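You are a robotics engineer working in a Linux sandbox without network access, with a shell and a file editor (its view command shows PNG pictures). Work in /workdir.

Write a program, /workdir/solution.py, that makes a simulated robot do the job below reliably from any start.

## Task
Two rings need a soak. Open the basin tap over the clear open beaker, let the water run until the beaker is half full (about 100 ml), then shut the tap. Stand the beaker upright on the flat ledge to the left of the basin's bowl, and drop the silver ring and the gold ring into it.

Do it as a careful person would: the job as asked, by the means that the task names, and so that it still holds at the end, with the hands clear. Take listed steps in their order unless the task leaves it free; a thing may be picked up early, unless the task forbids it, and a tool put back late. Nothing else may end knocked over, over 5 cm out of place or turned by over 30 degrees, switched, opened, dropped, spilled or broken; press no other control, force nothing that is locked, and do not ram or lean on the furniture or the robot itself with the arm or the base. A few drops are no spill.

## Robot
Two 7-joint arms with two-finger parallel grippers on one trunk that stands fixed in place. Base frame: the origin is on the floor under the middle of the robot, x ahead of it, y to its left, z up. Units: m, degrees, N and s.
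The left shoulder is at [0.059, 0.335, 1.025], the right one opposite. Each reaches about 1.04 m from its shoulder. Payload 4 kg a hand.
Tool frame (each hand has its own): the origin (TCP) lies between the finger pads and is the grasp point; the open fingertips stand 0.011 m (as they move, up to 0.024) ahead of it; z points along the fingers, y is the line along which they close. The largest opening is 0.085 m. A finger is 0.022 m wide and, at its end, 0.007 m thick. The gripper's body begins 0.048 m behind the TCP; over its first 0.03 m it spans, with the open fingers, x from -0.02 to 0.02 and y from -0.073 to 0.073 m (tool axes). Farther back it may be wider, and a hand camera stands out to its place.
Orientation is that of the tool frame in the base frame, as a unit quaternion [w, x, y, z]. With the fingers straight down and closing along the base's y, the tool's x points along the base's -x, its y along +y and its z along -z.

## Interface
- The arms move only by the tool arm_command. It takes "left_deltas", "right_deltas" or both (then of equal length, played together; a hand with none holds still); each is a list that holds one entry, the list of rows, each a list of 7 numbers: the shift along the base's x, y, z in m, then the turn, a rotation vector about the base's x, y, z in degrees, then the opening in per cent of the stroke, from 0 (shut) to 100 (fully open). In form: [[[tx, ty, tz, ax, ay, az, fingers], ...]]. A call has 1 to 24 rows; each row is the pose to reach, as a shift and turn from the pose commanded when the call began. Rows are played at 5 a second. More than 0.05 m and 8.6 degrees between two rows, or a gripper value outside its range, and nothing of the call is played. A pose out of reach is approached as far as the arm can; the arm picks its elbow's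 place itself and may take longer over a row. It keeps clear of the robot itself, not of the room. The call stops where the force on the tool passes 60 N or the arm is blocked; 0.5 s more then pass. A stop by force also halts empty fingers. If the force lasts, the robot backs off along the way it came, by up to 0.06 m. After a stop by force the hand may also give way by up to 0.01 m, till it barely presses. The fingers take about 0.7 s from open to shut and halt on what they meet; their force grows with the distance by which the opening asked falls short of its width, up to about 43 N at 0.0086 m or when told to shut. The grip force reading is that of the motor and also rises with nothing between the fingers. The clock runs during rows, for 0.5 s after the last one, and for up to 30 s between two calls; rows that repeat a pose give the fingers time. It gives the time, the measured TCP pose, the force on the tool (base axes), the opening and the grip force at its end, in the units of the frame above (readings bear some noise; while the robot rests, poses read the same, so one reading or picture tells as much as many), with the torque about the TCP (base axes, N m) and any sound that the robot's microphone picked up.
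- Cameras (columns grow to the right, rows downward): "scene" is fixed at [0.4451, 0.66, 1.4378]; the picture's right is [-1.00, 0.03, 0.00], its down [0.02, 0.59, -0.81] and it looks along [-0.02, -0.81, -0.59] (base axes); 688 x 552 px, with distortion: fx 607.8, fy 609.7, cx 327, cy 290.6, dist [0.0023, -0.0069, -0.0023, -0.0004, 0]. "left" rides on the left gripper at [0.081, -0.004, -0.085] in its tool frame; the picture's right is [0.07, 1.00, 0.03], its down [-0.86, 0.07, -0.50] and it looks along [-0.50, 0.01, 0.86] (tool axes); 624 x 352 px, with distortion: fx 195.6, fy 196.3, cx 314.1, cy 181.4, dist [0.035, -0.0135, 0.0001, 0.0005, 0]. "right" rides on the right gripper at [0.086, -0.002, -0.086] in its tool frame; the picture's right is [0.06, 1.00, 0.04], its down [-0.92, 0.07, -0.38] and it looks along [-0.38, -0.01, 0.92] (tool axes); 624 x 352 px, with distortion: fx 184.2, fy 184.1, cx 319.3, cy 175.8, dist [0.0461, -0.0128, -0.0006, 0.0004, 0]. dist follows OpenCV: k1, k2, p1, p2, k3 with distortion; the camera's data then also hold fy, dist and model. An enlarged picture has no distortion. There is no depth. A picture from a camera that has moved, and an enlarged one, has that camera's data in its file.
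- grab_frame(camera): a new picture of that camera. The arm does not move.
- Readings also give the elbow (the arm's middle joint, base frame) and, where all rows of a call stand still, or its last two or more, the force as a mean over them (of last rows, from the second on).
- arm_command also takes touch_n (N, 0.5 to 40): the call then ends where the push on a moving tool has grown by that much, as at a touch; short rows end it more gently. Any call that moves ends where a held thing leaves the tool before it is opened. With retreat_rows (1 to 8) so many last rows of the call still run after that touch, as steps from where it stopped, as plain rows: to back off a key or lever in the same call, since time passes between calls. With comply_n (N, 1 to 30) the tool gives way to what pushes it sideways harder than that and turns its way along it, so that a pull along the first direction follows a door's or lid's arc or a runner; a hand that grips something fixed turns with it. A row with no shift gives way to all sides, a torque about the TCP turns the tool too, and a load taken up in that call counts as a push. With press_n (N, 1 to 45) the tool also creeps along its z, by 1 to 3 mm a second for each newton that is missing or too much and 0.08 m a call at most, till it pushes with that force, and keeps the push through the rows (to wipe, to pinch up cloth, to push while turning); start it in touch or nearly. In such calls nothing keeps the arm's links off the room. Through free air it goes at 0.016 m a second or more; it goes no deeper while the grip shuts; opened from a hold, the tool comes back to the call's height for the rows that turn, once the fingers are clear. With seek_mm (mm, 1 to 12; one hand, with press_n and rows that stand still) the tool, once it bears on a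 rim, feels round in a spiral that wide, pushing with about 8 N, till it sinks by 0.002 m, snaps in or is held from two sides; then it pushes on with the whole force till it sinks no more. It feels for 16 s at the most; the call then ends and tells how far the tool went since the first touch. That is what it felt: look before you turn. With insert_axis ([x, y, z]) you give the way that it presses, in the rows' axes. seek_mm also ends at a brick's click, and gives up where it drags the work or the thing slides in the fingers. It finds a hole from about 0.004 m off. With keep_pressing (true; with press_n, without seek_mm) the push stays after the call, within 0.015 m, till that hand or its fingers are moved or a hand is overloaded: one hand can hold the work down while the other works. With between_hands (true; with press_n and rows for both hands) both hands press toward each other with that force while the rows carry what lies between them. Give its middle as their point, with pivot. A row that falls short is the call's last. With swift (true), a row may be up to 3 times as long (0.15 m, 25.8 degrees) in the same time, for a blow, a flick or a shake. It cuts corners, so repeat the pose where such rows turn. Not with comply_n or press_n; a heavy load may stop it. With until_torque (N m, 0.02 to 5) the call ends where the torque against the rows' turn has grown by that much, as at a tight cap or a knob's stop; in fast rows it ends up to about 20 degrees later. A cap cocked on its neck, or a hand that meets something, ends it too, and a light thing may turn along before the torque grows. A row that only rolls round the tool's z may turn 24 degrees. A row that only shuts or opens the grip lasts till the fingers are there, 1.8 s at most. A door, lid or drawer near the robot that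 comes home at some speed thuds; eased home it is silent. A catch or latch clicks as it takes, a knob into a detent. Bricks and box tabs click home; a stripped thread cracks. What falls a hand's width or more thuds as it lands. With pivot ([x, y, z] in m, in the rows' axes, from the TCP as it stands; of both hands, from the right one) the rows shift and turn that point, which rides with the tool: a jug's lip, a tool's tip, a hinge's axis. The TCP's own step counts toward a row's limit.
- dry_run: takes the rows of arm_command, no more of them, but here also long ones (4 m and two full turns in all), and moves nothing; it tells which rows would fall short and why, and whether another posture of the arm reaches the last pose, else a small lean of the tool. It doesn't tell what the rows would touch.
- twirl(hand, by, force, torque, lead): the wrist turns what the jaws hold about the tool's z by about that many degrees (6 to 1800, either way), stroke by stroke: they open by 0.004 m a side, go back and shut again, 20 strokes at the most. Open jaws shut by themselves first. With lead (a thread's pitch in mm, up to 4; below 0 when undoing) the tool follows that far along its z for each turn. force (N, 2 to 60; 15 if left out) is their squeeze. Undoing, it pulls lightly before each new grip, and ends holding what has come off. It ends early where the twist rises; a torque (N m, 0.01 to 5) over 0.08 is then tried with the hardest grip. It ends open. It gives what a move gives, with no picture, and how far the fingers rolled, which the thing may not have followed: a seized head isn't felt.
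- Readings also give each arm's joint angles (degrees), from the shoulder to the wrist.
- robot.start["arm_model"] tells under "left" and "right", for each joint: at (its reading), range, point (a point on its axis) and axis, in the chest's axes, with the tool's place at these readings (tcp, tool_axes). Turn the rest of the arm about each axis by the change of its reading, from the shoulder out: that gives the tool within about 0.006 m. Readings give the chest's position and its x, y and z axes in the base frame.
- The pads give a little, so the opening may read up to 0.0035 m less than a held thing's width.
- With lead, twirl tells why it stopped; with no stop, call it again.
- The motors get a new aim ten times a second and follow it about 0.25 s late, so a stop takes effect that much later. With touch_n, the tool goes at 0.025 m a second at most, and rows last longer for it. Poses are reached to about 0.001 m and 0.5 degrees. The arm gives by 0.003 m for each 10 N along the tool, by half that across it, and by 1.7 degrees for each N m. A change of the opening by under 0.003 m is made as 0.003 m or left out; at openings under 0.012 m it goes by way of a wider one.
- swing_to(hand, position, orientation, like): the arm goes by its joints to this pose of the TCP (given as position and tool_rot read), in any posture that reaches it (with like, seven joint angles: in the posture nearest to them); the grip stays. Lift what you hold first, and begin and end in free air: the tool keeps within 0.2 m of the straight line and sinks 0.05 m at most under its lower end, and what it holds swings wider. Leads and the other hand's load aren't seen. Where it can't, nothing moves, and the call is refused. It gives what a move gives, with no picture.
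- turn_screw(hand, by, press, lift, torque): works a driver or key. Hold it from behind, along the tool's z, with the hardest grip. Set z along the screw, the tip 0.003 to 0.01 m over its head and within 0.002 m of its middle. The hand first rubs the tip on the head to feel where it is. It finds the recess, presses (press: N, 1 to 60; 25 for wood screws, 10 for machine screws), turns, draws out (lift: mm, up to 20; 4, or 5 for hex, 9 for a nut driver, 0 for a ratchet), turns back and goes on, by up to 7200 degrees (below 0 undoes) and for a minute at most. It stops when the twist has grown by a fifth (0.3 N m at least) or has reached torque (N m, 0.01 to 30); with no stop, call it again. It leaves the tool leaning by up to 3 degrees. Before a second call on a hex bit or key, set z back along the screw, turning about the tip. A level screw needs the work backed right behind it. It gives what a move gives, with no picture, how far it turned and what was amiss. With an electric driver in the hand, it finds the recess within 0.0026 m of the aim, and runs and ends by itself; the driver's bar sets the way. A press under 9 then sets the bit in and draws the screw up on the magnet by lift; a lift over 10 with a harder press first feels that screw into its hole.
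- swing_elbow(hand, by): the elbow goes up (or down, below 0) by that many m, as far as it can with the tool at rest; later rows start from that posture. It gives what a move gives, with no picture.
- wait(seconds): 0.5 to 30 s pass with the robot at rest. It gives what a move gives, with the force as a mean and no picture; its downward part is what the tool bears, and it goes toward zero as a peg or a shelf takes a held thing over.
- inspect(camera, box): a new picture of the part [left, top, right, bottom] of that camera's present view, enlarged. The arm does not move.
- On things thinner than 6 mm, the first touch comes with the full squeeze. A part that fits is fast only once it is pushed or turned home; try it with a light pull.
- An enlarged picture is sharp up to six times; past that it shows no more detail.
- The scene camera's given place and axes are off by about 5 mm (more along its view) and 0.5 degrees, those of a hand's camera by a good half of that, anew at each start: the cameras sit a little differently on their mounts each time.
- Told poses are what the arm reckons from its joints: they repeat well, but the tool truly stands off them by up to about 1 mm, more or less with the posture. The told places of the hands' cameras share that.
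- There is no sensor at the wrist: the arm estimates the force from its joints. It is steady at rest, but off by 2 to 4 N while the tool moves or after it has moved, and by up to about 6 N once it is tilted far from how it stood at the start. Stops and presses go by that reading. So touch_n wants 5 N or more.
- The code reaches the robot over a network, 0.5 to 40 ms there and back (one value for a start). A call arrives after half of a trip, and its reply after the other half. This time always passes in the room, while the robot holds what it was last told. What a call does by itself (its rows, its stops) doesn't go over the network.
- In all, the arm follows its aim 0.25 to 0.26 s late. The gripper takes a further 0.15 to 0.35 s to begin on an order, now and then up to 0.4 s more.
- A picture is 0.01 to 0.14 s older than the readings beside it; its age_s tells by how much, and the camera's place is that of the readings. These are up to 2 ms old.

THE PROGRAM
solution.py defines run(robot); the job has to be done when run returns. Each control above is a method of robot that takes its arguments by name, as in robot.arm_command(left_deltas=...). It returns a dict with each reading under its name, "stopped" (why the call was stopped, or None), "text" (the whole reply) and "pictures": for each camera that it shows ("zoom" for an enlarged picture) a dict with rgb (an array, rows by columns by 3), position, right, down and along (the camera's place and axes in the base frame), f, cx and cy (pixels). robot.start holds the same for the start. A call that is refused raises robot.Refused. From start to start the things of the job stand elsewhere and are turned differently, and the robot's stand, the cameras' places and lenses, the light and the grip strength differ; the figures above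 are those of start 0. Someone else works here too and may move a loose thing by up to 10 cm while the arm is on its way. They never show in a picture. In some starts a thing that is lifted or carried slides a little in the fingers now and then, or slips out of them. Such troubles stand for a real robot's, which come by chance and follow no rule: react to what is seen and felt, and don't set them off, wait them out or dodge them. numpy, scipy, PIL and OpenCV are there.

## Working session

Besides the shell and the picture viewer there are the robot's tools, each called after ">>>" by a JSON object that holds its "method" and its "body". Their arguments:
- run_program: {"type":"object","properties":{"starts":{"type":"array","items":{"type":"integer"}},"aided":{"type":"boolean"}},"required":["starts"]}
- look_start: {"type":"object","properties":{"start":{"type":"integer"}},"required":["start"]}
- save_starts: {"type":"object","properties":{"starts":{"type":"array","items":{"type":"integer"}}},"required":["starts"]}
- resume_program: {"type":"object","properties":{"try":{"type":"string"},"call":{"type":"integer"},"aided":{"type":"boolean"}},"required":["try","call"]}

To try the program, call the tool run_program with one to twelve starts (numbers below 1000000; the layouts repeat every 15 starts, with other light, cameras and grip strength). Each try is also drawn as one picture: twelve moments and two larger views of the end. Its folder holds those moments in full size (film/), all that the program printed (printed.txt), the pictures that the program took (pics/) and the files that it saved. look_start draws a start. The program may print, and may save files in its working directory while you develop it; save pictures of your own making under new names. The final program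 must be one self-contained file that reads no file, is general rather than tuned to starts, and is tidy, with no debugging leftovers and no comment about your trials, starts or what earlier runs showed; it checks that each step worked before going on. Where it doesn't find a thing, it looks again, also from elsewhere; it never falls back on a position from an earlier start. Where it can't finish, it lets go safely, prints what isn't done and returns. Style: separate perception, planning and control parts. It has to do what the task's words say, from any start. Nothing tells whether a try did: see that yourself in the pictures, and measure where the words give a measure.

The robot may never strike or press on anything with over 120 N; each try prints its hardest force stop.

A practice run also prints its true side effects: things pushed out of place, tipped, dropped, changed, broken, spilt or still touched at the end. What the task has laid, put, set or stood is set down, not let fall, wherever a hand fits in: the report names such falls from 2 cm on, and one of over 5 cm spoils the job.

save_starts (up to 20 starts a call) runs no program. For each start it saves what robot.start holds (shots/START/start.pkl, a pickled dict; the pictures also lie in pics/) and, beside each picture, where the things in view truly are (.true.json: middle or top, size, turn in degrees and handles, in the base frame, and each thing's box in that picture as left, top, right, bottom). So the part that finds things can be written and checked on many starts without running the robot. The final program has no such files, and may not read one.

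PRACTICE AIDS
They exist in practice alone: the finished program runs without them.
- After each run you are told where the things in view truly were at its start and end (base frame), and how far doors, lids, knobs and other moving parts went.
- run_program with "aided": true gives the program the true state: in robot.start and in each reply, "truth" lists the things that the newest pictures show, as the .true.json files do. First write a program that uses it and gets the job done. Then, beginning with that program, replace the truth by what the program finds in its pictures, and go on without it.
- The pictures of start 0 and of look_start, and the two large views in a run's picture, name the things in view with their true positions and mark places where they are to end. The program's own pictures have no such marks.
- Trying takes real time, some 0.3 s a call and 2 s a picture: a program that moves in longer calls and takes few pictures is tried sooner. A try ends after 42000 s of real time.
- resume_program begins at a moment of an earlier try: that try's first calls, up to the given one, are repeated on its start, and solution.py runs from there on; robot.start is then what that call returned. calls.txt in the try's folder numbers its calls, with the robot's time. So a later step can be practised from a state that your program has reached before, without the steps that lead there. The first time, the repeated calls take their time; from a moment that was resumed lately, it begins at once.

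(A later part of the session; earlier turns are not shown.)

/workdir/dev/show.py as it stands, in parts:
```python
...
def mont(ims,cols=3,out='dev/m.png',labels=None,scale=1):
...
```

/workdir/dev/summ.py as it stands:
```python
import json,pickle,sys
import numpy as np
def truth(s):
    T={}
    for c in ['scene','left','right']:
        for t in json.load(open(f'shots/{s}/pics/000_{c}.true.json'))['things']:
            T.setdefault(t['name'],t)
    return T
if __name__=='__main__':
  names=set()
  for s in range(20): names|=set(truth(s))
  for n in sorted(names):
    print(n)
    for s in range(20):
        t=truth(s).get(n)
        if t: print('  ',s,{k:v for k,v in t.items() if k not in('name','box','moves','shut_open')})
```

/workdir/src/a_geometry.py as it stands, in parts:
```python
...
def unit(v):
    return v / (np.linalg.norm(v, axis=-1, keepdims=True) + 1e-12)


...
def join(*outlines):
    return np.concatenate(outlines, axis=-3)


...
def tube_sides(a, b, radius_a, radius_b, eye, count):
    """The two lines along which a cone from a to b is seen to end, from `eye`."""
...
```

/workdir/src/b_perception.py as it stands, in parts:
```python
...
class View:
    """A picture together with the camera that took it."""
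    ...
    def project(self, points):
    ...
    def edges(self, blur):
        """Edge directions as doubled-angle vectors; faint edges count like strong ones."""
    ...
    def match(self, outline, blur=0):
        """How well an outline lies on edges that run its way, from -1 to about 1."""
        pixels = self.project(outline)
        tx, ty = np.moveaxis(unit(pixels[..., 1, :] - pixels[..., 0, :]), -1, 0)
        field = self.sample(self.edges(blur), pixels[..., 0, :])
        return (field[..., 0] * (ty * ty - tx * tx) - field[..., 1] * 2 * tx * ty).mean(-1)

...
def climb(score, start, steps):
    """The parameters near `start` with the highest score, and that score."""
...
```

```bash
cd /workdir && cat src/b_perception.py
```

```text
# -------------------------------------------------------------- perception

class View:
    """A picture together with the camera that took it."""

    def __init__(self, picture, correction=0.0):
        self.rgb = np.asarray(picture["rgb"])
        self.eye = np.asarray(picture["position"], float) + correction
        self.axes = np.array([picture["right"], picture["down"], picture["along"]], float)
        self.focal = vec(picture["f"], picture.get("fy", picture["f"]))
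        self.centre = vec(picture["cx"], picture["cy"])
        self.distortion = picture.get("dist")
        self.size = vec(self.rgb.shape[1], self.rgb.shape[0])
        self.shade = cv2.GaussianBlur(np.log(self.rgb.astype(np.float32) + 20), (0, 0), 0.9)
        self._edges = {}

    def project(self, points):
        local = (np.asarray(points, float) - self.eye) @ self.axes.T
        flat = local[..., :2] / np.maximum(local[..., 2:], 1e-4)
        if self.distortion is not None:
            k1, k2, p1, p2, k3 = self.distortion
            x, y = flat[..., 0], flat[..., 1]
            r2 = x * x + y * y
            gain = 1 + r2 * (k1 + r2 * (k2 + r2 * k3))
            bent = np.stack([x * gain + 2 * p1 * x * y + p2 * (r2 + 2 * x * x),
                             y * gain + p1 * (r2 + 2 * y * y) + 2 * p2 * x * y], -1)
            flat = np.where(r2[..., None] < 3.0, bent, 10 * flat)
        return np.clip(flat * self.focal + self.centre, -3e4, 3e4)

    @staticmethod
    def sample(image, pixels):
        table = pixels.reshape(-1, pixels.shape[-2], 2).astype(np.float32)
        values = [cv2.remap(image, table[i:i + 30000], None, cv2.INTER_LINEAR)
                  for i in range(0, len(table), 30000)]
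        return np.concatenate(values).reshape(pixels.shape[:-1] + image.shape[2:])

    def shade_at(self, points):
        """Logarithms of red, green and blue; NaN outside the picture."""
        pixels = self.project(points)
        seen = np.all((pixels >= 0) & (pixels <= self.size - 1), -1)
        return np.where(seen[..., None], self.sample(self.shade, pixels), np.nan)

    def edges(self, blur):
        """Edge directions as doubled-angle vectors; faint edges count like strong ones."""
        if not self._edges:
            gx, gy = cv2.Sobel(self.shade, -1, 1, 0), cv2.Sobel(self.shade, -1, 0, 1)
            xx, yy, xy = [cv2.GaussianBlur((a * b).sum(2), (0, 0), 0.9)
                          for a, b in ((gx, gx), (gy, gy), (gx, gy))]
            grain = 4 * np.percentile(xx + yy, 30) + 5e-4
            scale = cv2.dilate(xx + yy, np.ones((5, 5))) + grain
            self._edges[0] = (np.dstack([xx - yy, 2 * xy]) / scale[..., None]).astype(np.float32)
        if blur not in self._edges:
            gain = float(np.hypot(1, blur / 1.3))
            self._edges[blur] = gain * cv2.GaussianBlur(self._edges[0], (0, 0), blur)
        return self._edges[blur]

    def match(self, outline, blur=0):
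        """How well an outline lies on edges that run its way, from -1 to about 1."""
        pixels = self.project(outline)
        tx, ty = np.moveaxis(unit(pixels[..., 1, :] - pixels[..., 0, :]), -1, 0)
        field = self.sample(self.edges(blur), pixels[..., 0, :])
        return (field[..., 0] * (ty * ty - tx * tx) - field[..., 1] * 2 * tx * ty).mean(-1)

    def step(self, light, dark):
        """By how much each point of one outline is lighter than its mate in another."""
        return np.nan_to_num(self.shade_at(light[..., 0, :]) - self.shade_at(dark[..., 0, :]))


def climb(score, start, steps):
    """The parameters near `start` with the highest score, and that score."""
    steps = np.asarray(steps, float)
    simplex = np.vstack([np.zeros(len(steps)), np.eye(len(steps))])
    best = minimize(lambda v: -score(start + v * steps), simplex[0], method="Nelder-Mead",
                    options={"initial_simplex": simplex, "xatol": 0.03, "fatol": 1e-4})
    return start + best.x * steps, -best.fun


def best_place(score, views, places, blur=2.5):
    """The best of these places, refined in the level plane, and its mean score."""
    coarse = sum(score(view, places, blur) for view in views)
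    rough = places[coarse.argmax()]
    shift, value = climb(lambda d: np.mean([score(v, rough + vec(*d, 0), 0.8) for v in views]),
                         np.zeros(2), [0.0015] * 2)
    return rough + vec(*shift, 0), value


def places_near(point, half, step=0.002):
    return point + grid(span(half, step), span(half, step), [0])


def basin_corners():
    half = np.array(BASIN_HALF_EDGE)
    corners = np.vstack([half, (half * vec(1, -1))[::-1]]) + vec(0, BASIN_MIDDLE_Y)
    return np.column_stack([corners, np.zeros(len(corners))])


def ledge_places(step):
    """Points all over the basin's top left of the tap, in the basin frame."""
    places = grid(np.arange(-0.39, WALL_X, step), np.arange(0.12, 0.53, step), [0])
    polygon = basin_corners()[:, :2].astype(np.float32)
    inside = [cv2.pointPolygonTest(polygon, (x, y), True) > 0.004 for x, y, _ in places]
    beside_bowl = np.linalg.norm((places[:, :2] - BOWL_MIDDLE) / BOWL_HALF_AXES, axis=1) > 0.97
    return places[np.array(inside) & beside_bowl]


def camera_correction(view, tool, opening):
    """How far the hand camera truly sits from its told place, judged by the open fingers."""
    lines = []
    for side in (1, -1):
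        inner, middle, outer = side * (opening / 2 + vec(-0.0002, 0.0021, 0.0073))
        lines += [line((0.0105, middle, -0.024), (0.0105, middle, 0.008), 10),
                  line((0.0105, outer, -0.024), (0.0105, outer, 0.008), 10),
                  line((-0.0101, inner, -0.024), (-0.0101, inner, 0.007), 8),
                  line((0.0065, inner, 0.0112), (-0.006, inner, 0.0112), 6),
                  line((0.0105, middle, 0.0097), (0.0105, outer - side * 0.001, 0.0097), 6)]
    pads = join(*lines)
    shifts = grid(span(0.009, 0.001), span(0.008, 0.001), span(0.010, 0.002))
    rough = shifts[view.match(tool.to_world(pads - shifts[:, None, None]), 2).argmax()]
    return climb(lambda d: view.match(tool.to_world(pads - d), 0.8), rough, [0.001] * 3)


def basin_pose(parameters):
    return Pose(parameters[:3], turn(Z, parameters[3]))


def find_basin(views):
    """Rough x, y, z and yaw of the basin from the edge of its white top, and a score."""
    corners = basin_corners()
    edge = join(*[line(a, b, 1 + int(min(np.linalg.norm(b - a), 0.6) / 0.045))
                  for a, b in zip(corners, corners[1:])])
    inward = np.cross(unit(edge[:, 1] - edge[:, 0]), Z)[:, None]

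    def whiter_inside(origins, yaw, margin):
        inner, outer = [origins[..., None, None, :] + (edge + way * inward) @ turn(Z, yaw).T
                        for way in (margin, -margin)]
        return np.mean([np.clip(view.step(inner, outer).mean(-1) / 0.25, -1, 1).mean(-1)
                        for view in views], 0)

    def score(parameters):
        lines = np.mean([view.match(basin_pose(parameters).to_world(edge), 2) for view in views])
        return lines + whiter_inside(parameters[:3], parameters[3], 0.012)

    origins = grid(np.arange(0.58, 0.93, 0.015), np.arange(-0.48, 0.04, 0.015), [0.80, 0.83, 0.86])
    guesses = []
    for yaw in span(15, 2.5):
        scores = whiter_inside(origins, yaw, 0.018)
        guesses.append((vec(*origins[scores.argmax()], yaw), scores.max()))
    guesses.sort(key=lambda guess: -guess[1])
    fits = [climb(score, guess, [0.006, 0.006, 0.006, 1.0]) for guess, _ in guesses[:3]]
    return max(fits, key=lambda fit: fit[1])


def tap_outline(eye):
    outlet = vec(*OUTLET)
    return join(tube_sides(0.008 * Z, 0.09 * Z, TAP_BODY_RADIUS, TAP_BODY_RADIUS, eye, 10),
                arc(0.001 * Z, TAP_FLANGE_RADIUS, Z, eye, 10, 90),
                tube_sides(vec(*SPOUT_ROOT), vec(*SPOUT_END),
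                           SPOUT_ROOT_RADIUS, SPOUT_END_RADIUS, eye, 14),
                arc(SPOUT_END, SPOUT_END_RADIUS, vec(*SPOUT_END_NORMAL), Z, 16),
                arc(outlet, OUTLET_RADIUS, Z, eye - outlet, 6, 80),
                line((WALL_X, -0.12, 0), (WALL_X, 0.12, 0), 16))


def lever_outline(eye, swivel):
    rotation = turn(Z, swivel)
    near = np.copysign(LEVER_WIDTH / 2, (eye @ rotation)[1]) * Y
    rear, tip, under = vec(*LEVER_REAR), vec(*LEVER_TIP), -LEVER_THICKNESS * Z
    return join(line(rear + near, tip + near, 14), line(rear - near, tip - near, 14),
                line(tip + near, tip - near, 6), line(rear + near, rear - near, 6),
                line(tip + near + under, tip - near + under, 6),
                line(rear + near + under, tip + near + under, 14)[4:]) @ rotation.T


def find_tap(views, rough):
    """Exact x, y, z and yaw of the basin and the lever's swivel, and a score."""
    def score(parameters, blur, shifts=0.0, with_lever=True):
        basin, total = basin_pose(parameters), 0.0
        for view in views:
            eye = basin.to_local(view.eye)
            outline = tap_outline(eye)
            if with_lever:
                outline = join(outline, lever_outline(eye, parameters[4]))
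            total = total + view.match(basin.to_world(outline) + shifts, blur)
        return total / len(views)

    shifts = grid(*[span(0.024, 0.003)] * 3)
    scores = score(rough, 3, shifts[:, None, None], with_lever=False)
    fits = []
    for shift in shifts[np.argsort(-scores)[:3]]:
        guess = max((vec(*(rough[:3] + shift), rough[3], swivel) for swivel in span(46, 2)),
                    key=lambda parameters: score(parameters, 3))
        guess, _ = climb(lambda p: score(p, 3), guess, [0.002, 0.002, 0.002, 1.0, 1.5])
        fits.append(climb(lambda p: score(p, 1), guess, [0.001, 0.001, 0.001, 0.5, 0.7]))
    return max(fits, key=lambda fit: fit[1])


def tumbler_outline(foot, axis, height, foot_radius, top_radius, eye):
    """The outer edge of a standing cone as `eye` sees it."""
    top = foot + height * axis
    return join(arc(top, top_radius, axis, top - eye, 14, 90),
                arc(foot, foot_radius, axis, eye - foot, 12, 80),
                tube_sides(foot, top, foot_radius, top_radius, eye, 11))


def tub_score(view, foot, blur):
    def outline(grown):
        return tumbler_outline(foot, Z, TUB_LID_HEIGHT, TUB_FOOT_RADIUS + grown,
                               TUB_RADIUS - 0.002 + grown, view.eye)

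    darker = np.clip(view.step(outline(0.008), outline(-0.008)).mean(-1) / 0.7, -1, 1)
    return darker.mean(-1) + 0.5 * view.match(outline(0), blur)


def beaker_score(view, foot, blur, axis=Z):
    """The clear beaker shows by thin edges and by dimming, a little, what lies behind it."""
    def outline(grown):
        return tumbler_outline(foot, axis, BEAKER_HEIGHT, BEAKER_FOOT_RADIUS + grown,
                               BEAKER_RIM_RADIUS + grown, view.eye)

    top = foot + BEAKER_HEIGHT * axis
    near_rim = arc(top, BEAKER_RIM_RADIUS - BEAKER_WALL / 2, axis, view.eye - top, 14, 90)
    step = view.step(outline(0.003), outline(-0.005))[..., 0]
    dimmed = np.where(np.abs(step) < 0.45, np.clip(step / 0.08, -1, 1), 0)
    return view.match(join(outline(-0.0005), near_rim), blur) + 0.5 * dimmed.mean(-1)


def ring_circle(foot, radius):
    return arc(foot + RING_HEIGHT / 2 * Z, radius, Z, X, 20)


def ring_score(view, foot, blur):
    """A ring is a round spot that is darker than the white top all round it."""
    around = ring_circle(foot, RING_RADIUS + 0.005)
    white = view.shade_at(around[..., 0, :]).mean(-1) > np.percentile(view.shade[::8, ::8], 85) - 0.8
    step = view.step(around, ring_circle(foot, RING_RADIUS - 0.003)).mean(-1)
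    darker = (white * np.clip(step / 0.12, -1, 1)).mean(-1)
    return darker + 0.7 * white.mean(-1) * view.match(ring_circle(foot, RING_RADIUS), max(blur, 1.5))


def ring_metal(view, foot):
    red, _, blue = np.median(view.step(ring_circle(foot, RING_RADIUS + 0.005),
                                       ring_circle(foot, RING_RADIUS - 0.002)), axis=0)
    return "gold" if blue - red > 0.2 else "silver"
```

```bash
cd /workdir && cat solution.py && cat dev/load.py dev/gt.py dev/show.py dev/kin.py
```

```text
import numpy as np, pickle, time, cv2
from scipy.spatial.transform import Rotation as Ro
np.set_printoptions(precision=4,suppress=True,linewidth=200)
DOWN=np.diag([-1.,1,-1])
def rot(ax,deg): return Ro.from_euler(ax,deg,degrees=True).as_matrix()
def tool(yaw=0,tilt=0,roll=0):
    # tilt: fingers lean from straight down toward heading yaw
    return rot('z',yaw)@rot('y',-tilt)@DOWN@rot('z',roll)
def project(p,X):
    X=np.atleast_2d(X)-p['position']
    z=X@p['along'];x=X@p['right']/z;y=X@p['down']/z
    if p.get('dist') is not None:
        k1,k2,p1,p2,k3=p['dist'];r=x*x+y*y;g=1+k1*r+k2*r*r+k3*r**3
        x,y=x*g+2*p1*x*y+p2*(r+2*x*x),y*g+p1*(r+2*y*y)+2*p2*x*y
    return np.stack([p['f']*x+p['cx'],p.get('fy',p['f'])*y+p['cy']],1)
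class Bot:
    def __init__(s,robot):
        s.r=robot;s.last=robot.start;s.grip={};s.cmd={};s.pics=[];s.mount={}
        for h in('left','right'):
            s.cmd[h]=s.pose(h);s.grip[h]=min(100,s.last[h+'_gripper_width']/0.085*100)
    def pose(s,h):
        q=list(s.last[h+'_tool_rot']);return np.array(s.last[h+'_position']),Ro.from_quat(q[1:]+q[:1]).as_matrix()
    def move(s,h,p=None,R=None,g=None,step=0.04,turn=8,hold=0,**kw):
        p0,R0=s.cmd[h];p=p0 if p is None else np.array(p,float);R=R0 if R is None else R
        if g is not None:s.grip[h]=g
        rv=Ro.from_matrix(R@R0.T).as_rotvec(degrees=True)
        n=max(1,int(np.ceil(max(np.linalg.norm(p-p0)/step,np.linalg.norm(rv)/turn))))
        fr=[(i+1)/n for i in range(n)]+[1]*hold;base=0
        for i in range(0,len(fr),24):
            ch=fr[i:i+24]
            rows=[[*map(float,(p-p0)*(f-base)),*map(float,rv*(f-base)),float(s.grip[h])] for f in ch]
            s.last=s.r.arm_command(**{h+'_deltas':[rows]},**kw);base=ch[-1]
            if s.last['stopped']:
                print('STOP',s.last['stopped']);s.cmd[h]=s.pose(h);return s.last
        s.cmd[h]=(p,R)
        if np.linalg.norm(s.pose(h)[0]-p)>0.008: print(s.last['text']);raise RuntimeError('short')
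        return s.last
    def swing(s,h,p,R,like):
        q=Ro.from_matrix(R).as_quat()
        s.last=s.r.swing_to(hand=h,position=list(map(float,p)),orientation=[float(q[3]),*map(float,q[:3])],like=list(map(float,like)));s.cmd[h]=(np.array(p),R)
        if np.linalg.norm(s.pose(h)[0]-p)>0.008: print(s.last['text']);raise RuntimeError('short')
        return s.last
    def keep(s,name,p):
        s.pics.append((name,p));return p
    def grab(s,c,name=''):
        r=s.r.grab_frame(camera=c);s.truth=r.get('truth');return s.keep(name+c,r['pictures'][c])
    def zoom(s,c,p,X,half,name=''):
        u=project(p,X)[0];d=(np.array(X)-p['position'])@p['along'];w=half/d*p['f']
        H,W=p['rgb'].shape[:2]
        box=[int(max(0,u[0]-w)),int(max(0,u[1]-w)),int(min(W,u[0]+w)),int(min(H,u[1]+w))]
        r=s.r.inspect(camera=c,box=box);z=r['pictures']['zoom'];z['box']=box
        return s.keep(name+c+'zoom',z)
    def save(s,n='pics.pkl'): pickle.dump(s.pics,open(n,'wb'))

def st(r,h): print(h,r['time_s'],r[h+'_position'],r[h+'_ft_force'],r.get(h+'_mean force'),r[h+'_gripper_width'],r[h+'_grasp_force'],np.round(r[h+'_joint angles']).astype(int),r['stopped'],[l for l in r['text'].split('\n') if not l.startswith(('left','right','chest','time'))])
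def tr(b,*names):
    for t in b.truth or []:
        if t['name'] in names: print('   ',{k:v for k,v in t.items() if k not in('box','size','axis','pivot','moves','shut_open','handles')})
def run(robot):
    b=Bot(robot)
    T={t['name']:t for t in robot.start['truth']};L=T['basin left ledge'];yaw=L['yaw']+90
    RB=rot('z',yaw);O=np.array(L['top'])+RB@[0.172,-0.401,0]
    W=lambda *x:O+RB@np.array(x)
    def shot(h,name,*zooms):
        p=b.grab(h,name);p['tool']=b.pose(h);p['truth']=b.truth;p['width']=b.last[h+'_gripper_width']
        for X,half in zooms:
            z=b.zoom(h,p,X,half,name);z['tool']=b.pose(h);z['width']=p['width']
    try:
        st(b.swing('left',W(-0.22,0.38,0.24),tool(yaw,25,180),[10,20,0,80,0,55,-10]),'left')
        st(b.move('left',W(-0.20,0.38,0.20)),'left')
        shot('left','A',(W(-0.14,0.40,0),0.14),(b.pose('left')[0],0.035))
        st(b.swing('right',W(-0.24,0.02,0.26),tool(yaw+50,60,180),[-10,20,-8,125,55,-45,-20]),'right')
        st(b.move('right',W(-0.24,0.12,0.11),tool(yaw+60,65,180)),'right')
        shot('right','B',(W(-0.15,0.36,0.03),0.11),(b.pose('right')[0],0.035))
        st(b.move('right',W(-0.16,0.0,0.14),tool(yaw+25,62,180)),'right')
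        shot('right','E',(W(-0.05,0.0,0.06),0.085))
        st(b.move('right',W(-0.15,-0.11,0.09),tool(yaw+50,70,180)),'right')
        shot('right','D',(W(-0.05,0.0,0.06),0.085))
        RL=tool(yaw-24,40,180);lev=W(-0.07*np.cos(np.radians(24)),0.07*np.sin(np.radians(24)),0.109)
        st(b.move('left',lev-RL[:,2]*0.10,RL),'left')
        shot('left','C',(W(-0.05,0.0,0.06),0.085))
    finally: b.save()
import sys,glob,pickle,time
sys.path.insert(0,'/workdir/dev')
for f in sorted(glob.glob('/workdir/src/*.py')): exec(compile(open(f).read(),f,'exec'))
from gt import gt
from show import mont
np.set_printoptions(precision=1,suppress=True,linewidth=200)
def draw(v,o,im=None,col=(255,0,0)):
    im=v.rgb.copy() if im is None else im
    for u in v.project(o[...,0,:]).reshape(-1,2): cv2.circle(im,(int(round(u[0])),int(round(u[1]))),1,col,-1)
    return im
import sys;sys.path.insert(0,'/workdir/dev')
import numpy as np
from summ import truth
TAP={0:(0.715,-0.265),1:(0.802,-0.168),2:(0.768,-0.182),3:(0.698,-0.117),4:(0.774,-0.142),5:(0.755,-0.306),6:(0.738,-0.303),7:(0.721,-0.291),8:(0.757,-0.21),9:(0.738,-0.183),10:(0.729,-0.248),11:(0.718,-0.272),12:(0.783,-0.154),13:(0.743,-0.326),14:(0.755,-0.161)}
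TUB={0:(0.706,0.027),2:(0.709,0.133),3:(0.647,0.258),4:(0.738,0.141),5:(0.758,0.042),6:(0.745,0.056),7:(0.703,-0.04),9:(0.673,0.179),12:(0.733,0.116),13:(0.735,-0.07)}
def gt(s):
    s%=15;T=truth(s);L=np.array(T['basin left ledge']['top']);O=np.array([*TAP[s],L[2]])
    d=O-L;yaw=np.degrees(np.arctan2(d[1],d[0])-np.arctan2(-0.4015,0.1715))
    foot=lambda n:np.array([*T[n]['centre'][:2],L[2]])
    return dict(O=O,yaw=yaw,ledge=L,beaker=foot('refill beaker'),silver=foot('silver ring'),gold=foot('gold ring'),tub=np.array([*TUB.get(s,(np.nan,np.nan)),L[2]]))
if __name__=='__main__':
    for s in range(15): print(s,round(gt(s)['yaw'],2),truth(s)['basin left ledge']['yaw']+90,end=' | ')
import pickle,cv2,numpy as np,sys
def mont(ims,cols=3,out='dev/m.png',labels=None,scale=1):
    H=max(i.shape[0] for i in ims);W=max(i.shape[1] for i in ims)
    rows=(len(ims)+cols-1)//cols
    M=np.zeros((rows*H,cols*W,3),np.uint8)
    for k,i in enumerate(ims):
        if i.ndim==2:i=np.dstack([i]*3)
        y,x=k//cols*H,k%cols*W
        M[y:y+i.shape[0],x:x+i.shape[1]]=i
        cv2.putText(M,str(labels[k] if labels else k),(x+3,y+14),0,0.5,(255,0,0),1)
    if scale!=1:M=cv2.resize(M,None,fx=scale,fy=scale,interpolation=cv2.INTER_AREA if scale<1 else cv2.INTER_CUBIC)
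    cv2.imwrite(out,M[:,:,::-1])
if __name__=='__main__':
    P=pickle.load(open(sys.argv[1]+'/pics.pkl','rb'))
    idx=eval(sys.argv[2]) if len(sys.argv)>2 else range(len(P))
    idx=[i for i in idx if i<len(P)]
    print([(i,n) for i,(n,p) in enumerate(P)])
    mont([P[i][1]['rgb'] for i in idx],int(sys.argv[3]) if len(sys.argv)>3 else 3,labels=[f'{i} {P[i][0]}' for i in idx],scale=float(sys.argv[4]) if len(sys.argv)>4 else 1)
import sys;sys.path.insert(0,'dev')
from lib0 import *
class Arm:
    def __init__(s,start,h):
        m=start['arm_model'][h];C=np.array(start['chest position']);A=np.array(start['chest axes'])
        s.at=np.array(m['at']);s.rng=np.array(m['range']);s.pt=C+np.array(m['point'])@A;s.ax=np.array(m['axis'])@A
        s.ax/=np.linalg.norm(s.ax,axis=1)[:,None]
        s.tcp=C+np.array(m['tcp'])@A;s.R=(np.array(m['tool_axes'])@A).T
    def fk(s,q):
        R=np.eye(3);t=np.zeros(3);pts=[];axs=[]
        Ms=Ro.from_rotvec(s.ax*np.radians(q-s.at)[:,None]).as_matrix()
        for p,a,M in zip(s.pt,s.ax,Ms):
            pts.append(R@p+t);axs.append(R@a)
            t=t+R@(p-M@p);R=R@M
        return R@s.tcp+t,R@s.R,np.array(pts),np.array(axs)
    def ik(s,p,R,q):
        q=np.array(q,float)
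        for i in range(80):
            p1,R1,pts,axs=s.fk(q)
            e=np.r_[p-p1,0.3*Ro.from_matrix(R@R1.T).as_rotvec()]
            if np.linalg.norm(e)<3e-4:return q,True
            J=np.vstack([np.cross(axs,p1-pts).T,0.3*axs.T])
            d=np.degrees(J.T@np.linalg.solve(J@J.T+1e-4*np.eye(6),e))
            q=np.clip(q+d*min(1,15/np.abs(d).max()),s.rng[:,0],s.rng[:,1])
        return q,False
if __name__=='__main__':
    from summ import truth
    np.set_printoptions(precision=0,suppress=True,linewidth=200)
    d=pickle.load(open(f'shots/0/start.pkl','rb'));a=Arm(d,'left')
    print(a.fk(np.array([19.1, 14.8, 21.8, 145.0, -124.8, 60.9, 158.2]))[0]*1000)
    for s in range(20):
        d=pickle.load(open(f'shots/{s}/start.pkl','rb'));print(s,d['left_joint angles'],d['right_joint angles'])
    for s in [0,3,9,13]:
      d=pickle.load(open(f'shots/{s}/start.pkl','rb'));a=Arm(d,'left');T=truth(s);L=T['basin left ledge'];yaw=L['yaw']+90
      O=np.array(L['top'])+rot('z',yaw)@[0.172,-0.401,0]
      for head,tilt in[(-45,70),(-70,70),(-45,55),(-20,50)]:
        R=tool(head+yaw,tilt,180);g=np.array(T['refill beaker']['centre'])+[0,0,0.012]
        q=[0,30,0,130,40,-50,-20];o=[]
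        for p in[g-R[:,2]*0.08,g,O+rot('z',yaw)@[-0.113,0,0]]:
            q,ok=a.ik(p,R,q);o+=[q,ok]
        print(s,head,tilt,*o)
```

View /workdir/start0/pics/000_scene.png

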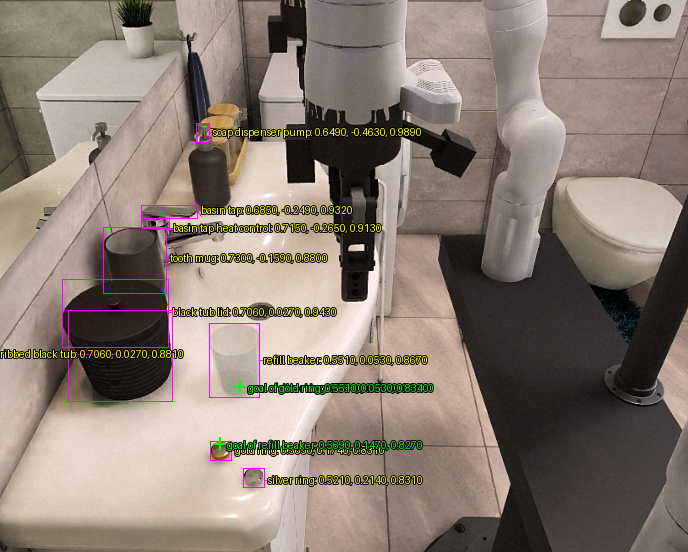

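```bash
cd /workdir && python dev/show.py runs/005_start0 "[1,7,9,10,11,12,13,19]" 2 0.9 && ls runs/005_start0 runs/004_start0 && cat runs/005_start0/printed.txt | cut -c1-200 | head -60
```

```text
[(0, 'right'), (1, 'rightzoom'), (2, 'right'), (3, 'rightzoom'), (4, 'right'), (5, 'rightzoom'), (6, 'right'), (7, 'rightzoom'), (8, 'right'), (9, 'rightzoom'), (10, 'rightzoom'), (11, 'rightzoom'), (12, 'rightzoom'), (13, 'rightzoom'), (14, 'left'), (15, 'right'), (16, 'right'), (17, 'right'), (18, 'right'), (19, 'rightzoom'), (20, 'scene'), (21, 'scenezoom')]
runs/004_start0:
calls.txt
film
film.png
pics
pics.pkl
printed.txt
solution.py

runs/005_start0:
calls.txt
film
film.png
pics
pics.pkl
printed.txt
solution.py
left 30.1 [0.6483, -0.2301, 0.9422] [-0.9, -0.2, 0.1] None 0.0512 0.1 [ 38  54 -27  58  56  42 127] None []
  w 31.6 [-1.38, -1.75, -0.85] [0.07, -0.22, 0.13] [-0.85, -0.03, -0.18] []
left 33.6 [0.6482, -0.23, 0.9422] [-1.1, -0.8, 0.0] [-1.02, -0.46, -0.06] 0.0241 43.1 [ 37  54 -27  58  56  42 127] None []
[0.0, -24.3]
  w 35.2 [-1.4, -1.77, -0.87] [0.08, -0.21, 0.13] [-1.25, -0.93, -0.04] []
  w 36.7 [-1.41, -1.78, -0.89] [0.07, -0.23, 0.12] [-1.38, -1.08, -0.04] []
  w 38.2 [-1.43, -1.79, -0.88] [0.07, -0.22, 0.13] [-1.43, -1.14, -0.04] []
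  w 39.8 [-1.44, -1.78, -0.86] [0.07, -0.22, 0.13] [-1.47, -1.17, -0.03] []
  w 41.3 [-1.44, -1.79, -0.87] [0.07, -0.22, 0.12] [-1.46, -1.16, -0.03] []
  w 42.9 [-1.44, -1.79, -0.84] [0.07, -0.21, 0.12] [-1.46, -1.18, 0.0] []
left 43.6 [0.6485, -0.2301, 0.9436] [-1.5, -1.6, 0.9] None 0.0241 42.4 [ 37  55 -29  56  54  44 130] None []
  w 45.1 [-1.43, -1.76, -0.86] [0.09, -0.23, 0.13] [-1.53, -1.44, 0.79] []
1 [0.8, -24.3] -0.008333333333333304
left 45.9 [0.6488, -0.2304, 0.9451] [-0.7, -2.1, 0.9] None 0.0241 42.6 [ 37  56 -30  54  53  47 132] None []
  w 47.5 [-1.42, -1.75, -0.89] [0.08, -0.22, 0.12] [-1.15, -1.85, 0.81] []
2 [1.8, -24.3] 0.021666666666666723
left 48.3 [0.6491, -0.2305, 0.946] [-0.1, -3.1, 0.5] None 0.0241 42.6 [ 37  56 -30  53  52  48 133] None []
  w 49.8 [-1.37, -1.74, -0.95] [0.07, -0.21, 0.13] [-0.16, -2.85, 0.54] []
3 [2.4, -24.4] 0.08166666666666667
left 50.6 [0.6492, -0.2308, 0.9474] [-0.3, -3.1, -0.9] None 0.0241 43.0 [ 37  57 -31  51  51  50 135] None []
  w 52.1 [-1.36, -1.74, -1.09] [0.08, -0.2, 0.13] [-0.17, -3.2, -1.21] []
4 [3.4, -24.4] 0.2216666666666668
  w 53.7 [-1.38, -1.75, -1.2] [0.07, -0.22, 0.12] [-0.28, -3.14, -1.32] []
  w 55.3 [-1.39, -1.75, -1.32] [0.07, -0.21, 0.13] [-0.33, -3.11, -1.32] []
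  w 56.9 [-1.4, -1.72, -1.43] [0.08, -0.22, 0.11] [-0.32, -3.1, -1.26] []
  w 58.4 [-1.42, -1.71, -1.54] [0.08, -0.21, 0.12] [-0.31, -3.08, -1.19] []
  w 59.9 [-1.42, -1.7, -1.64] [0.08, -0.22, 0.11] [-0.31, -3.07, -1.14] []
  w 61.5 [-1.43, -1.69, -1.76] [0.07, -0.21, 0.12] [-0.31, -3.06, -1.09] []
  w 63.0 [-1.4, -1.7, -1.85] [0.08, -0.22, 0.11] [-0.3, -3.05, -1.03] []
    {'name': 'refill beaker', 'centre': [0.603, -0.258, 0.817], 'yaw': 6.0, 'tilt': 0, 'foot_top_z': [0.777, 0.857]}
left 64.3 [0.6481, -0.2305, 0.9436] [-1.3, 0.8, 0.6] [-1.74, 0.99, 0.5] 0.0241 42.7 [ 38  54 -27  58  55  42 127] None []
  w 65.8 [-2.27, -1.12, -0.89] [-0.06, -0.24, -0.05] [-1.37, 0.7, 0.74] []
0 [1.3, -24.1] 0.021666666666666723
left 67.0 [0.6482, -0.2299, 0.9416] [-2.6, -0.4, 0.2] [-2.94, -0.12, -0.2] 0.0241 42.9 [ 38  54 -26  60  57  40 125] None []
  w 68.5 [-2.25, -1.26, -0.89] [-0.05, -0.22, -0.02] [-2.1, -0.52, 0.98] []
-1 [0.0, -24.5] 0.021666666666666723
left 69.7 [0.648, -0.23, 0.9413] [-0.6, 0.7, 5.2] [-0.59, 0.89, 5.09] 0.0241 43.0 [ 38  53 -25  61  58  39 124] None []
  w 71.2 [-2.3, -1.27, -0.89] [-0.06, -0.22, -0.03] [-0.51, 0.88, 5.06] []
-2 [-0.0, -24.3] 0.021666666666666723
left 72.4 [0.6476, -0.2303, 0.9408] [1.1, 1.0, 5.6] [0.94, 0.92, 5.56] 0.0241 42.9 [ 39  53 -23  63  60  37 120] None []
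  w 73.9 [-2.31, -1.29, -0.87] [-0.05, -0.22, -0.02] [0.99, 1.01, 5.7] []
-3 [-0.0, -24.2] 0.0016666666666667052
```

View /workdir/dev/m.png

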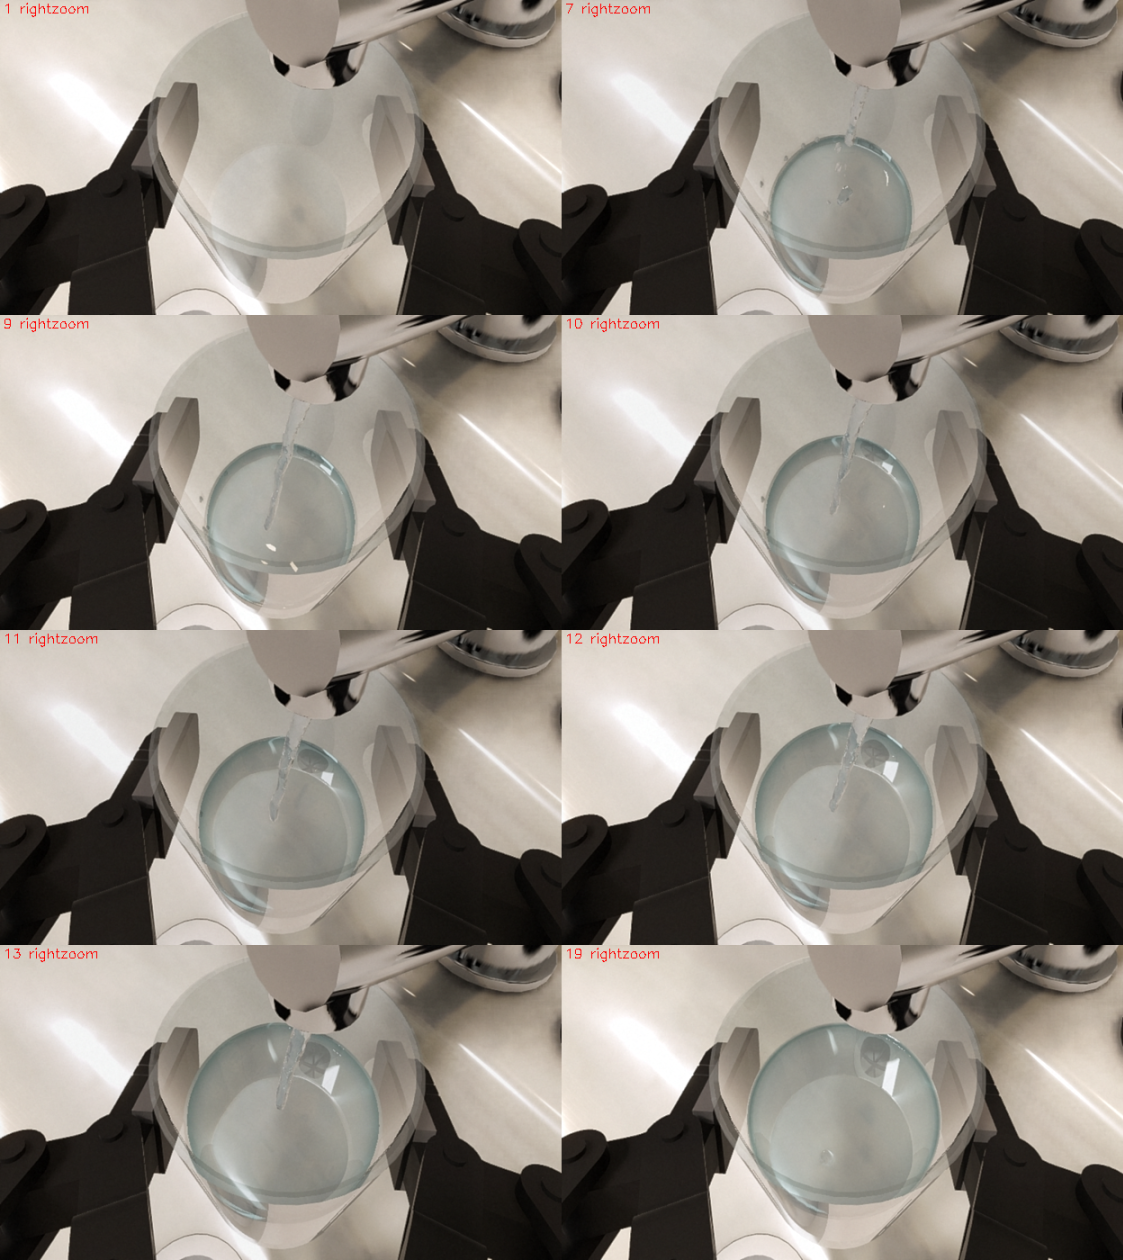

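```bash
cd /workdir && python - <<'E'
import json
T=json.load(open('shots/0/pics/000_scene.true.json')) if __import__('os').path.exists('shots/0/pics/000_scene.true.json') else None
import glob;print(glob.glob('shots/0/**/*',recursive=True))
import sys;sys.path.insert(0,'dev')
from summ import truth
for s in (0,3):
  for k,v in truth(s).items():
    if any(w in k for w in('beaker','ring','ledge','tap')): print({a:b for a,b in v.items() if a!='box'})
E
sed -n '/^def run/,$p' runs/005_start0/solution.py; sed -n '/^def run/,$p' runs/004_start0/solution.py; cat runs/004_start0/printed.txt | cut -c1-220
```

```text
['shots/0/start.pkl', 'shots/0/pics', 'shots/0/pics/000_scene.png', 'shots/0/pics/000_left.json', 'shots/0/pics/000_left.png', 'shots/0/pics/000_scene.json', 'shots/0/pics/000_scene.true.json', 'shots/0/pics/000_right.true.json', 'shots/0/pics/000_right.png', 'shots/0/pics/000_left.true.json', 'shots/0/pics/000_right.json']
{'name': 'refill beaker', 'centre': [0.551, 0.053, 0.867], 'size': [0.066, 0.063, 0.08], 'yaw': 6.0, 'tilt': 0, 'foot_top_z': [0.827, 0.907]}
{'name': 'basin left ledge', 'top': [0.569, 0.147, 0.827], 'size': [0.2, 0.13], 'yaw': -94.0}
{'name': 'silver ring', 'centre': [0.521, 0.214, 0.831], 'size': [0.023, 0.023, 0.008], 'yaw': -87.0, 'tilt': 0, 'foot_top_z': [0.827, 0.835]}
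{'name': 'gold ring', 'centre': [0.565, 0.174, 0.831], 'size': [0.024, 0.024, 0.008], 'yaw': -87.0, 'tilt': 0, 'foot_top_z': [0.827, 0.835]}
{'name': 'basin tap', 'centre': [0.685, -0.249, 0.932], 'handles': [[0.653, -0.233, 0.938]], 'moves': 'turns', 'axis': [0.46, 0.89, 0.0], 'pivot': [0.726, -0.271, 0.925], 'now': -0.0, 'shut_open': [0.0, 28.0]}
{'name': 'basin tap heat control', 'centre': [0.715, -0.265, 0.913], 'handles': [[0.715, -0.265, 0.913]], 'moves': 'turns', 'axis': [0.0, 0.0, 1.0], 'pivot': [0.715, -0.265, 0.904], 'now': -24.0, 'shut_open': [-45.0, 45.0]}
{'name': 'refill beaker', 'centre': [0.547, 0.175, 0.864], 'size': [0.066, 0.063, 0.08], 'yaw': -72.0, 'tilt': 0, 'foot_top_z': [0.824, 0.904]}
{'name': 'basin left ledge', 'top': [0.489, 0.267, 0.824], 'size': [0.2, 0.13], 'yaw': -85.0}
{'name': 'silver ring', 'centre': [0.456, 0.341, 0.828], 'size': [0.023, 0.023, 0.008], 'yaw': 2.0, 'tilt': 0, 'foot_top_z': [0.824, 0.832]}
{'name': 'gold ring', 'centre': [0.536, 0.281, 0.828], 'size': [0.024, 0.024, 0.008], 'yaw': -139.0, 'tilt': 0, 'foot_top_z': [0.824, 0.832]}
{'name': 'basin tap', 'centre': [0.665, -0.106, 0.929], 'handles': [[0.631, -0.095, 0.935]], 'moves': 'turns', 'axis': [0.32, 0.95, 0.0], 'pivot': [0.709, -0.121, 0.922], 'now': -0.0, 'shut_open': [0.0, 28.0]}
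{'name': 'basin tap heat control', 'centre': [0.698, -0.117, 0.91], 'handles': [[0.698, -0.117, 0.91]], 'moves': 'turns', 'axis': [0.0, 0.0, 1.0], 'pivot': [0.698, -0.117, 0.901], 'now': -24.0, 'shut_open': [-45.0, 45.0]}
def run(robot):
    b=Bot(robot);b.grip['right']=0.056/0.085*100
    O=np.array([0.715,-0.265,0.827]);RB=rot('z',-3.5)
    W=lambda *x:O+RB@np.array(x)
    def ang():
        return [t['now'] for t in b.truth if t['name'].startswith('basin tap')]
    def weigh(n):
        r=robot.wait(seconds=n);print('  w',r['time_s'],r['right_mean force'],r['right_ft_torque'],r['left_mean force'],[l for l in r['text'].split('\n') if not l.startswith(('left','right','chest','time'))]);return -r['right_mean force'][2]
    try:
        p0,R0=b.cmd['left']
        st(b.move('left',p0+R0[:,2]*0.004),'left')
        p0,R0=b.cmd['left']
        weigh(1)
        st(b.move('left',g=0,hold=3),'left')
        p=b.grab('right');print(ang());b.zoom('right',p,W(-0.113,0.0,-0.005),0.05)
        w0=np.mean([weigh(1) for i in range(6)])
        piv=np.array([0.726,-0.271,0.925]);ax=np.array([0.462,0.887,0])
        for a in [1,2,3,4,5,6,7,8,9,10,12,14]:
            M=Ro.from_rotvec(ax*np.radians(a)).as_matrix()
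            st(b.move('left',piv+M@(p0-piv),M@R0),'left')
            w=weigh(1)-w0
            p=b.grab('right');print(a,ang(),w);b.zoom('right',p,W(-0.113,0.0,-0.005),0.05)
            if w>0.15:break
        for i in range(20):
            w=weigh(1)-w0
            if i%2==0:b.zoom('right',p,W(-0.113,0.0,-0.005),0.05)
            if w>0.9:break
        b.grab('left');tr(b,'refill beaker')
        for a in [0,-1,-2,-3]:
            M=Ro.from_rotvec(ax*np.radians(a)).as_matrix()
            st(b.move('left',piv+M@(p0-piv),M@R0,hold=2),'left')
            p=b.grab('right');print(a,ang(),weigh(1)-w0)
        b.zoom('right',p,W(-0.113,0.0,-0.005),0.05)
        p=b.grab('scene');b.zoom('scene',p,W(-0.11,0,0.0),0.07)
    finally: b.save()
def run(robot):
    b=Bot(robot)
    O=np.array([0.715,-0.265,0.827]);RB=rot('z',-3.5);bk=np.array([0.551,0.053,0.827])
    W=lambda *x:O+RB@np.array(x)
    try:
        st(b.move('left',[0.42,0.3,1.1],tool(0,0,0)),'left')
        R=tool(45,70,180);g=bk+[0,0,0.052]
        pre=g-R[:,2]*0.08
        st(b.swing('right',[0.52,-0.12,1.05],R,[-10,20,-8,135,55,-53,-20]),'right')
        p=b.grab('right')
        st(b.move('right',pre,R),'right')
        p=b.grab('right');b.zoom('right',p,bk+[0,0,.04],0.06)
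        st(b.move('right',g,R,step=0.015),'right')
        p=b.grab('right')
        st(b.move('right',g=(0.060-0.004)/0.085*100,hold=2),'right')
        st(b.move('right',g+[0,0,0.02],step=0.01),'right')
        p=b.grab('right');tr(b,'refill beaker');p=b.grab('scene');b.zoom('scene',p,g-R[:,2]*0.06,0.16)
        st(b.move('right',W(-0.20,0.10,0.072),step=0.025),'right')
        st(b.move('right',W(-0.19,0.0,0.002),tool(55,70,180),step=0.02),'right')
        p=b.grab('right');b.zoom('right',p,W(-0.1,0,0.06),0.07)
        st(b.move('right',W(-0.113,0.0,0.002),R,step=0.015),'right')
        p=b.grab('right');tr(b,'refill beaker');b.zoom('right',p,W(-0.113,0.0,-0.005),0.05)
        RL=tool(-27.5,40,0);lev=W(-0.07*np.cos(np.radians(24)),0.07*np.sin(np.radians(24)),0.109)
        st(b.move('left',lev-RL[:,2]*0.10,RL,g=60),'left')
        p=b.grab('left');b.zoom('left',p,lev,0.07)
        st(b.move('left',lev-RL[:,2]*0.012,RL,step=0.012),'left')
        p=b.grab('left');b.zoom('left',p,lev,0.04);tr(b,'basin tap','basin tap heat control')
        p=b.grab('right')
        p=b.grab('scene');b.zoom('scene',p,W(-0.1,0,0.06),0.16)
    finally: b.save()
left 1.3 [0.4202, 0.3006, 1.1001] [-0.7, -1.9, -0.2] None 0.0852 0.0 [-26   9 -36  88   5  84 170] None []
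right 11.0 [0.5201, -0.1203, 1.0501] [-1.4, -2.7, 0.8] None 0.0852 0.1 [ -9  15 -11 137  56 -49 -23] None []
right 12.8 [0.498, -0.0002, 0.9057] [-0.7, -4.0, 2.5] None 0.0852 0.0 [ 20  45 -11 141  14 -73   9] None []
right 14.6 [0.5511, 0.0531, 0.8787] [-2.4, -2.8, 2.0] None 0.0852 0.1 [ 23  50 -11 127  12 -65   8] None []
right 16.1 [0.5511, 0.0529, 0.879] [-2.5, -2.7, 2.7] [-2.53, -2.84, 2.41] 0.0612 17.6 [ 23  50 -11 127  12 -65   8] None []
right 17.3 [0.5511, 0.053, 0.8994] [-0.5, -2.1, -0.5] None 0.0612 17.5 [ 23  47 -12 128  11 -62   8] None []
    {'name': 'refill beaker', 'centre': [0.551, 0.053, 0.888], 'yaw': 6.0, 'tilt': 0, 'foot_top_z': [0.848, 0.928]}
right 19.7 [0.521, -0.1533, 0.8991] [-2.9, -1.5, 1.0] None 0.0612 17.7 [ -7  46   0 142  50 -75   7] None []
right 21.7 [0.5255, -0.2532, 0.8286] [-1.5, -2.3, 0.6] None 0.0612 16.9 [-23  58   8 126  81 -77   2] None []
right 23.5 [0.6019, -0.2576, 0.8285] [-2.5, -2.5, 0.0] None 0.0612 17.1 [-19  58   4 121  67 -73  -3] None []
    {'name': 'refill beaker', 'centre': [0.602, -0.258, 0.817], 'yaw': 6.0, 'tilt': 0, 'foot_top_z': [0.777, 0.857]}
left 27.0 [0.596, -0.2032, 1.0128] [0.8, 1.2, 0.5] None 0.0512 0.2 [ 36  43 -30  67  53  46 126] None []
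left 29.2 [0.6456, -0.2292, 0.9447] [-1.1, -0.4, -1.0] None 0.0512 0.0 [ 38  54 -27  58  56  42 127] None []
    {'name': 'basin tap', 'centre': [0.685, -0.249, 0.932], 'now': -0.0}
    {'name': 'basin tap heat control', 'centre': [0.715, -0.265, 0.913], 'now': -24.0}
```

```bash
cd /workdir && cat > dev/t3.py <<'E'
exec(open('/workdir/dev/load.py').read())
P=pickle.load(open('runs/005_start0/pics.pkl','rb'))
v=View(P[1][1])
foot0=vec(0.6025,-0.258,0.777)
def outl(p,eye):
    foot=foot0+p[:3];axis=unit(vec(p[3],p[4],1));top=foot+0.08*axis
    R,r,w=0.0325,p[5],p[6]
    return join(arc(top,R,axis,X,48),arc(top,R-w,axis,eye-top,24,90),arc(foot,r,axis,eye-foot,16,80),tube_sides(foot,top,r,R,eye,14))
p=vec(0,0,0,0,0,0.027,0.002)
for blur in (5,2.5,1,0):
    p,s=climb(lambda p:v.match(outl(p,v.eye),blur),p,[.001,.001,.001,.01,.01,.0005,.0003])
    print(p*1000,s)
im=cv2.resize(v.rgb,None,fx=2,fy=2,interpolation=cv2.INTER_CUBIC)
for u in v.project(outl(p,v.eye)[:,0]): cv2.circle(im,(int(u[0]*2+1),int(u[1]*2+1)),1,(255,0,0),-1)
e=np.clip(np.linalg.norm(v.edges(0),axis=2)*255,0,255).astype(np.uint8)
mont([im[:,200:1050],cv2.resize(e,None,fx=2,fy=2)[:,200:1050]],2)
E
python dev/t3.py
```

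```text
[  3.8   1.3  -1.9 -43.5  -3.9  29.7   0.2] 0.9937746070917179
[  6.5   4.3  -3.2 -62.6 -34.1  32.6  -0.1] 0.663729242065466
[  6.7   4.3  -3.2 -64.4 -33.   32.5  -0.1] 0.5046558137461624
[  6.8   4.2  -3.1 -66.  -32.5  32.6  -0. ] 0.45267596107375424
```

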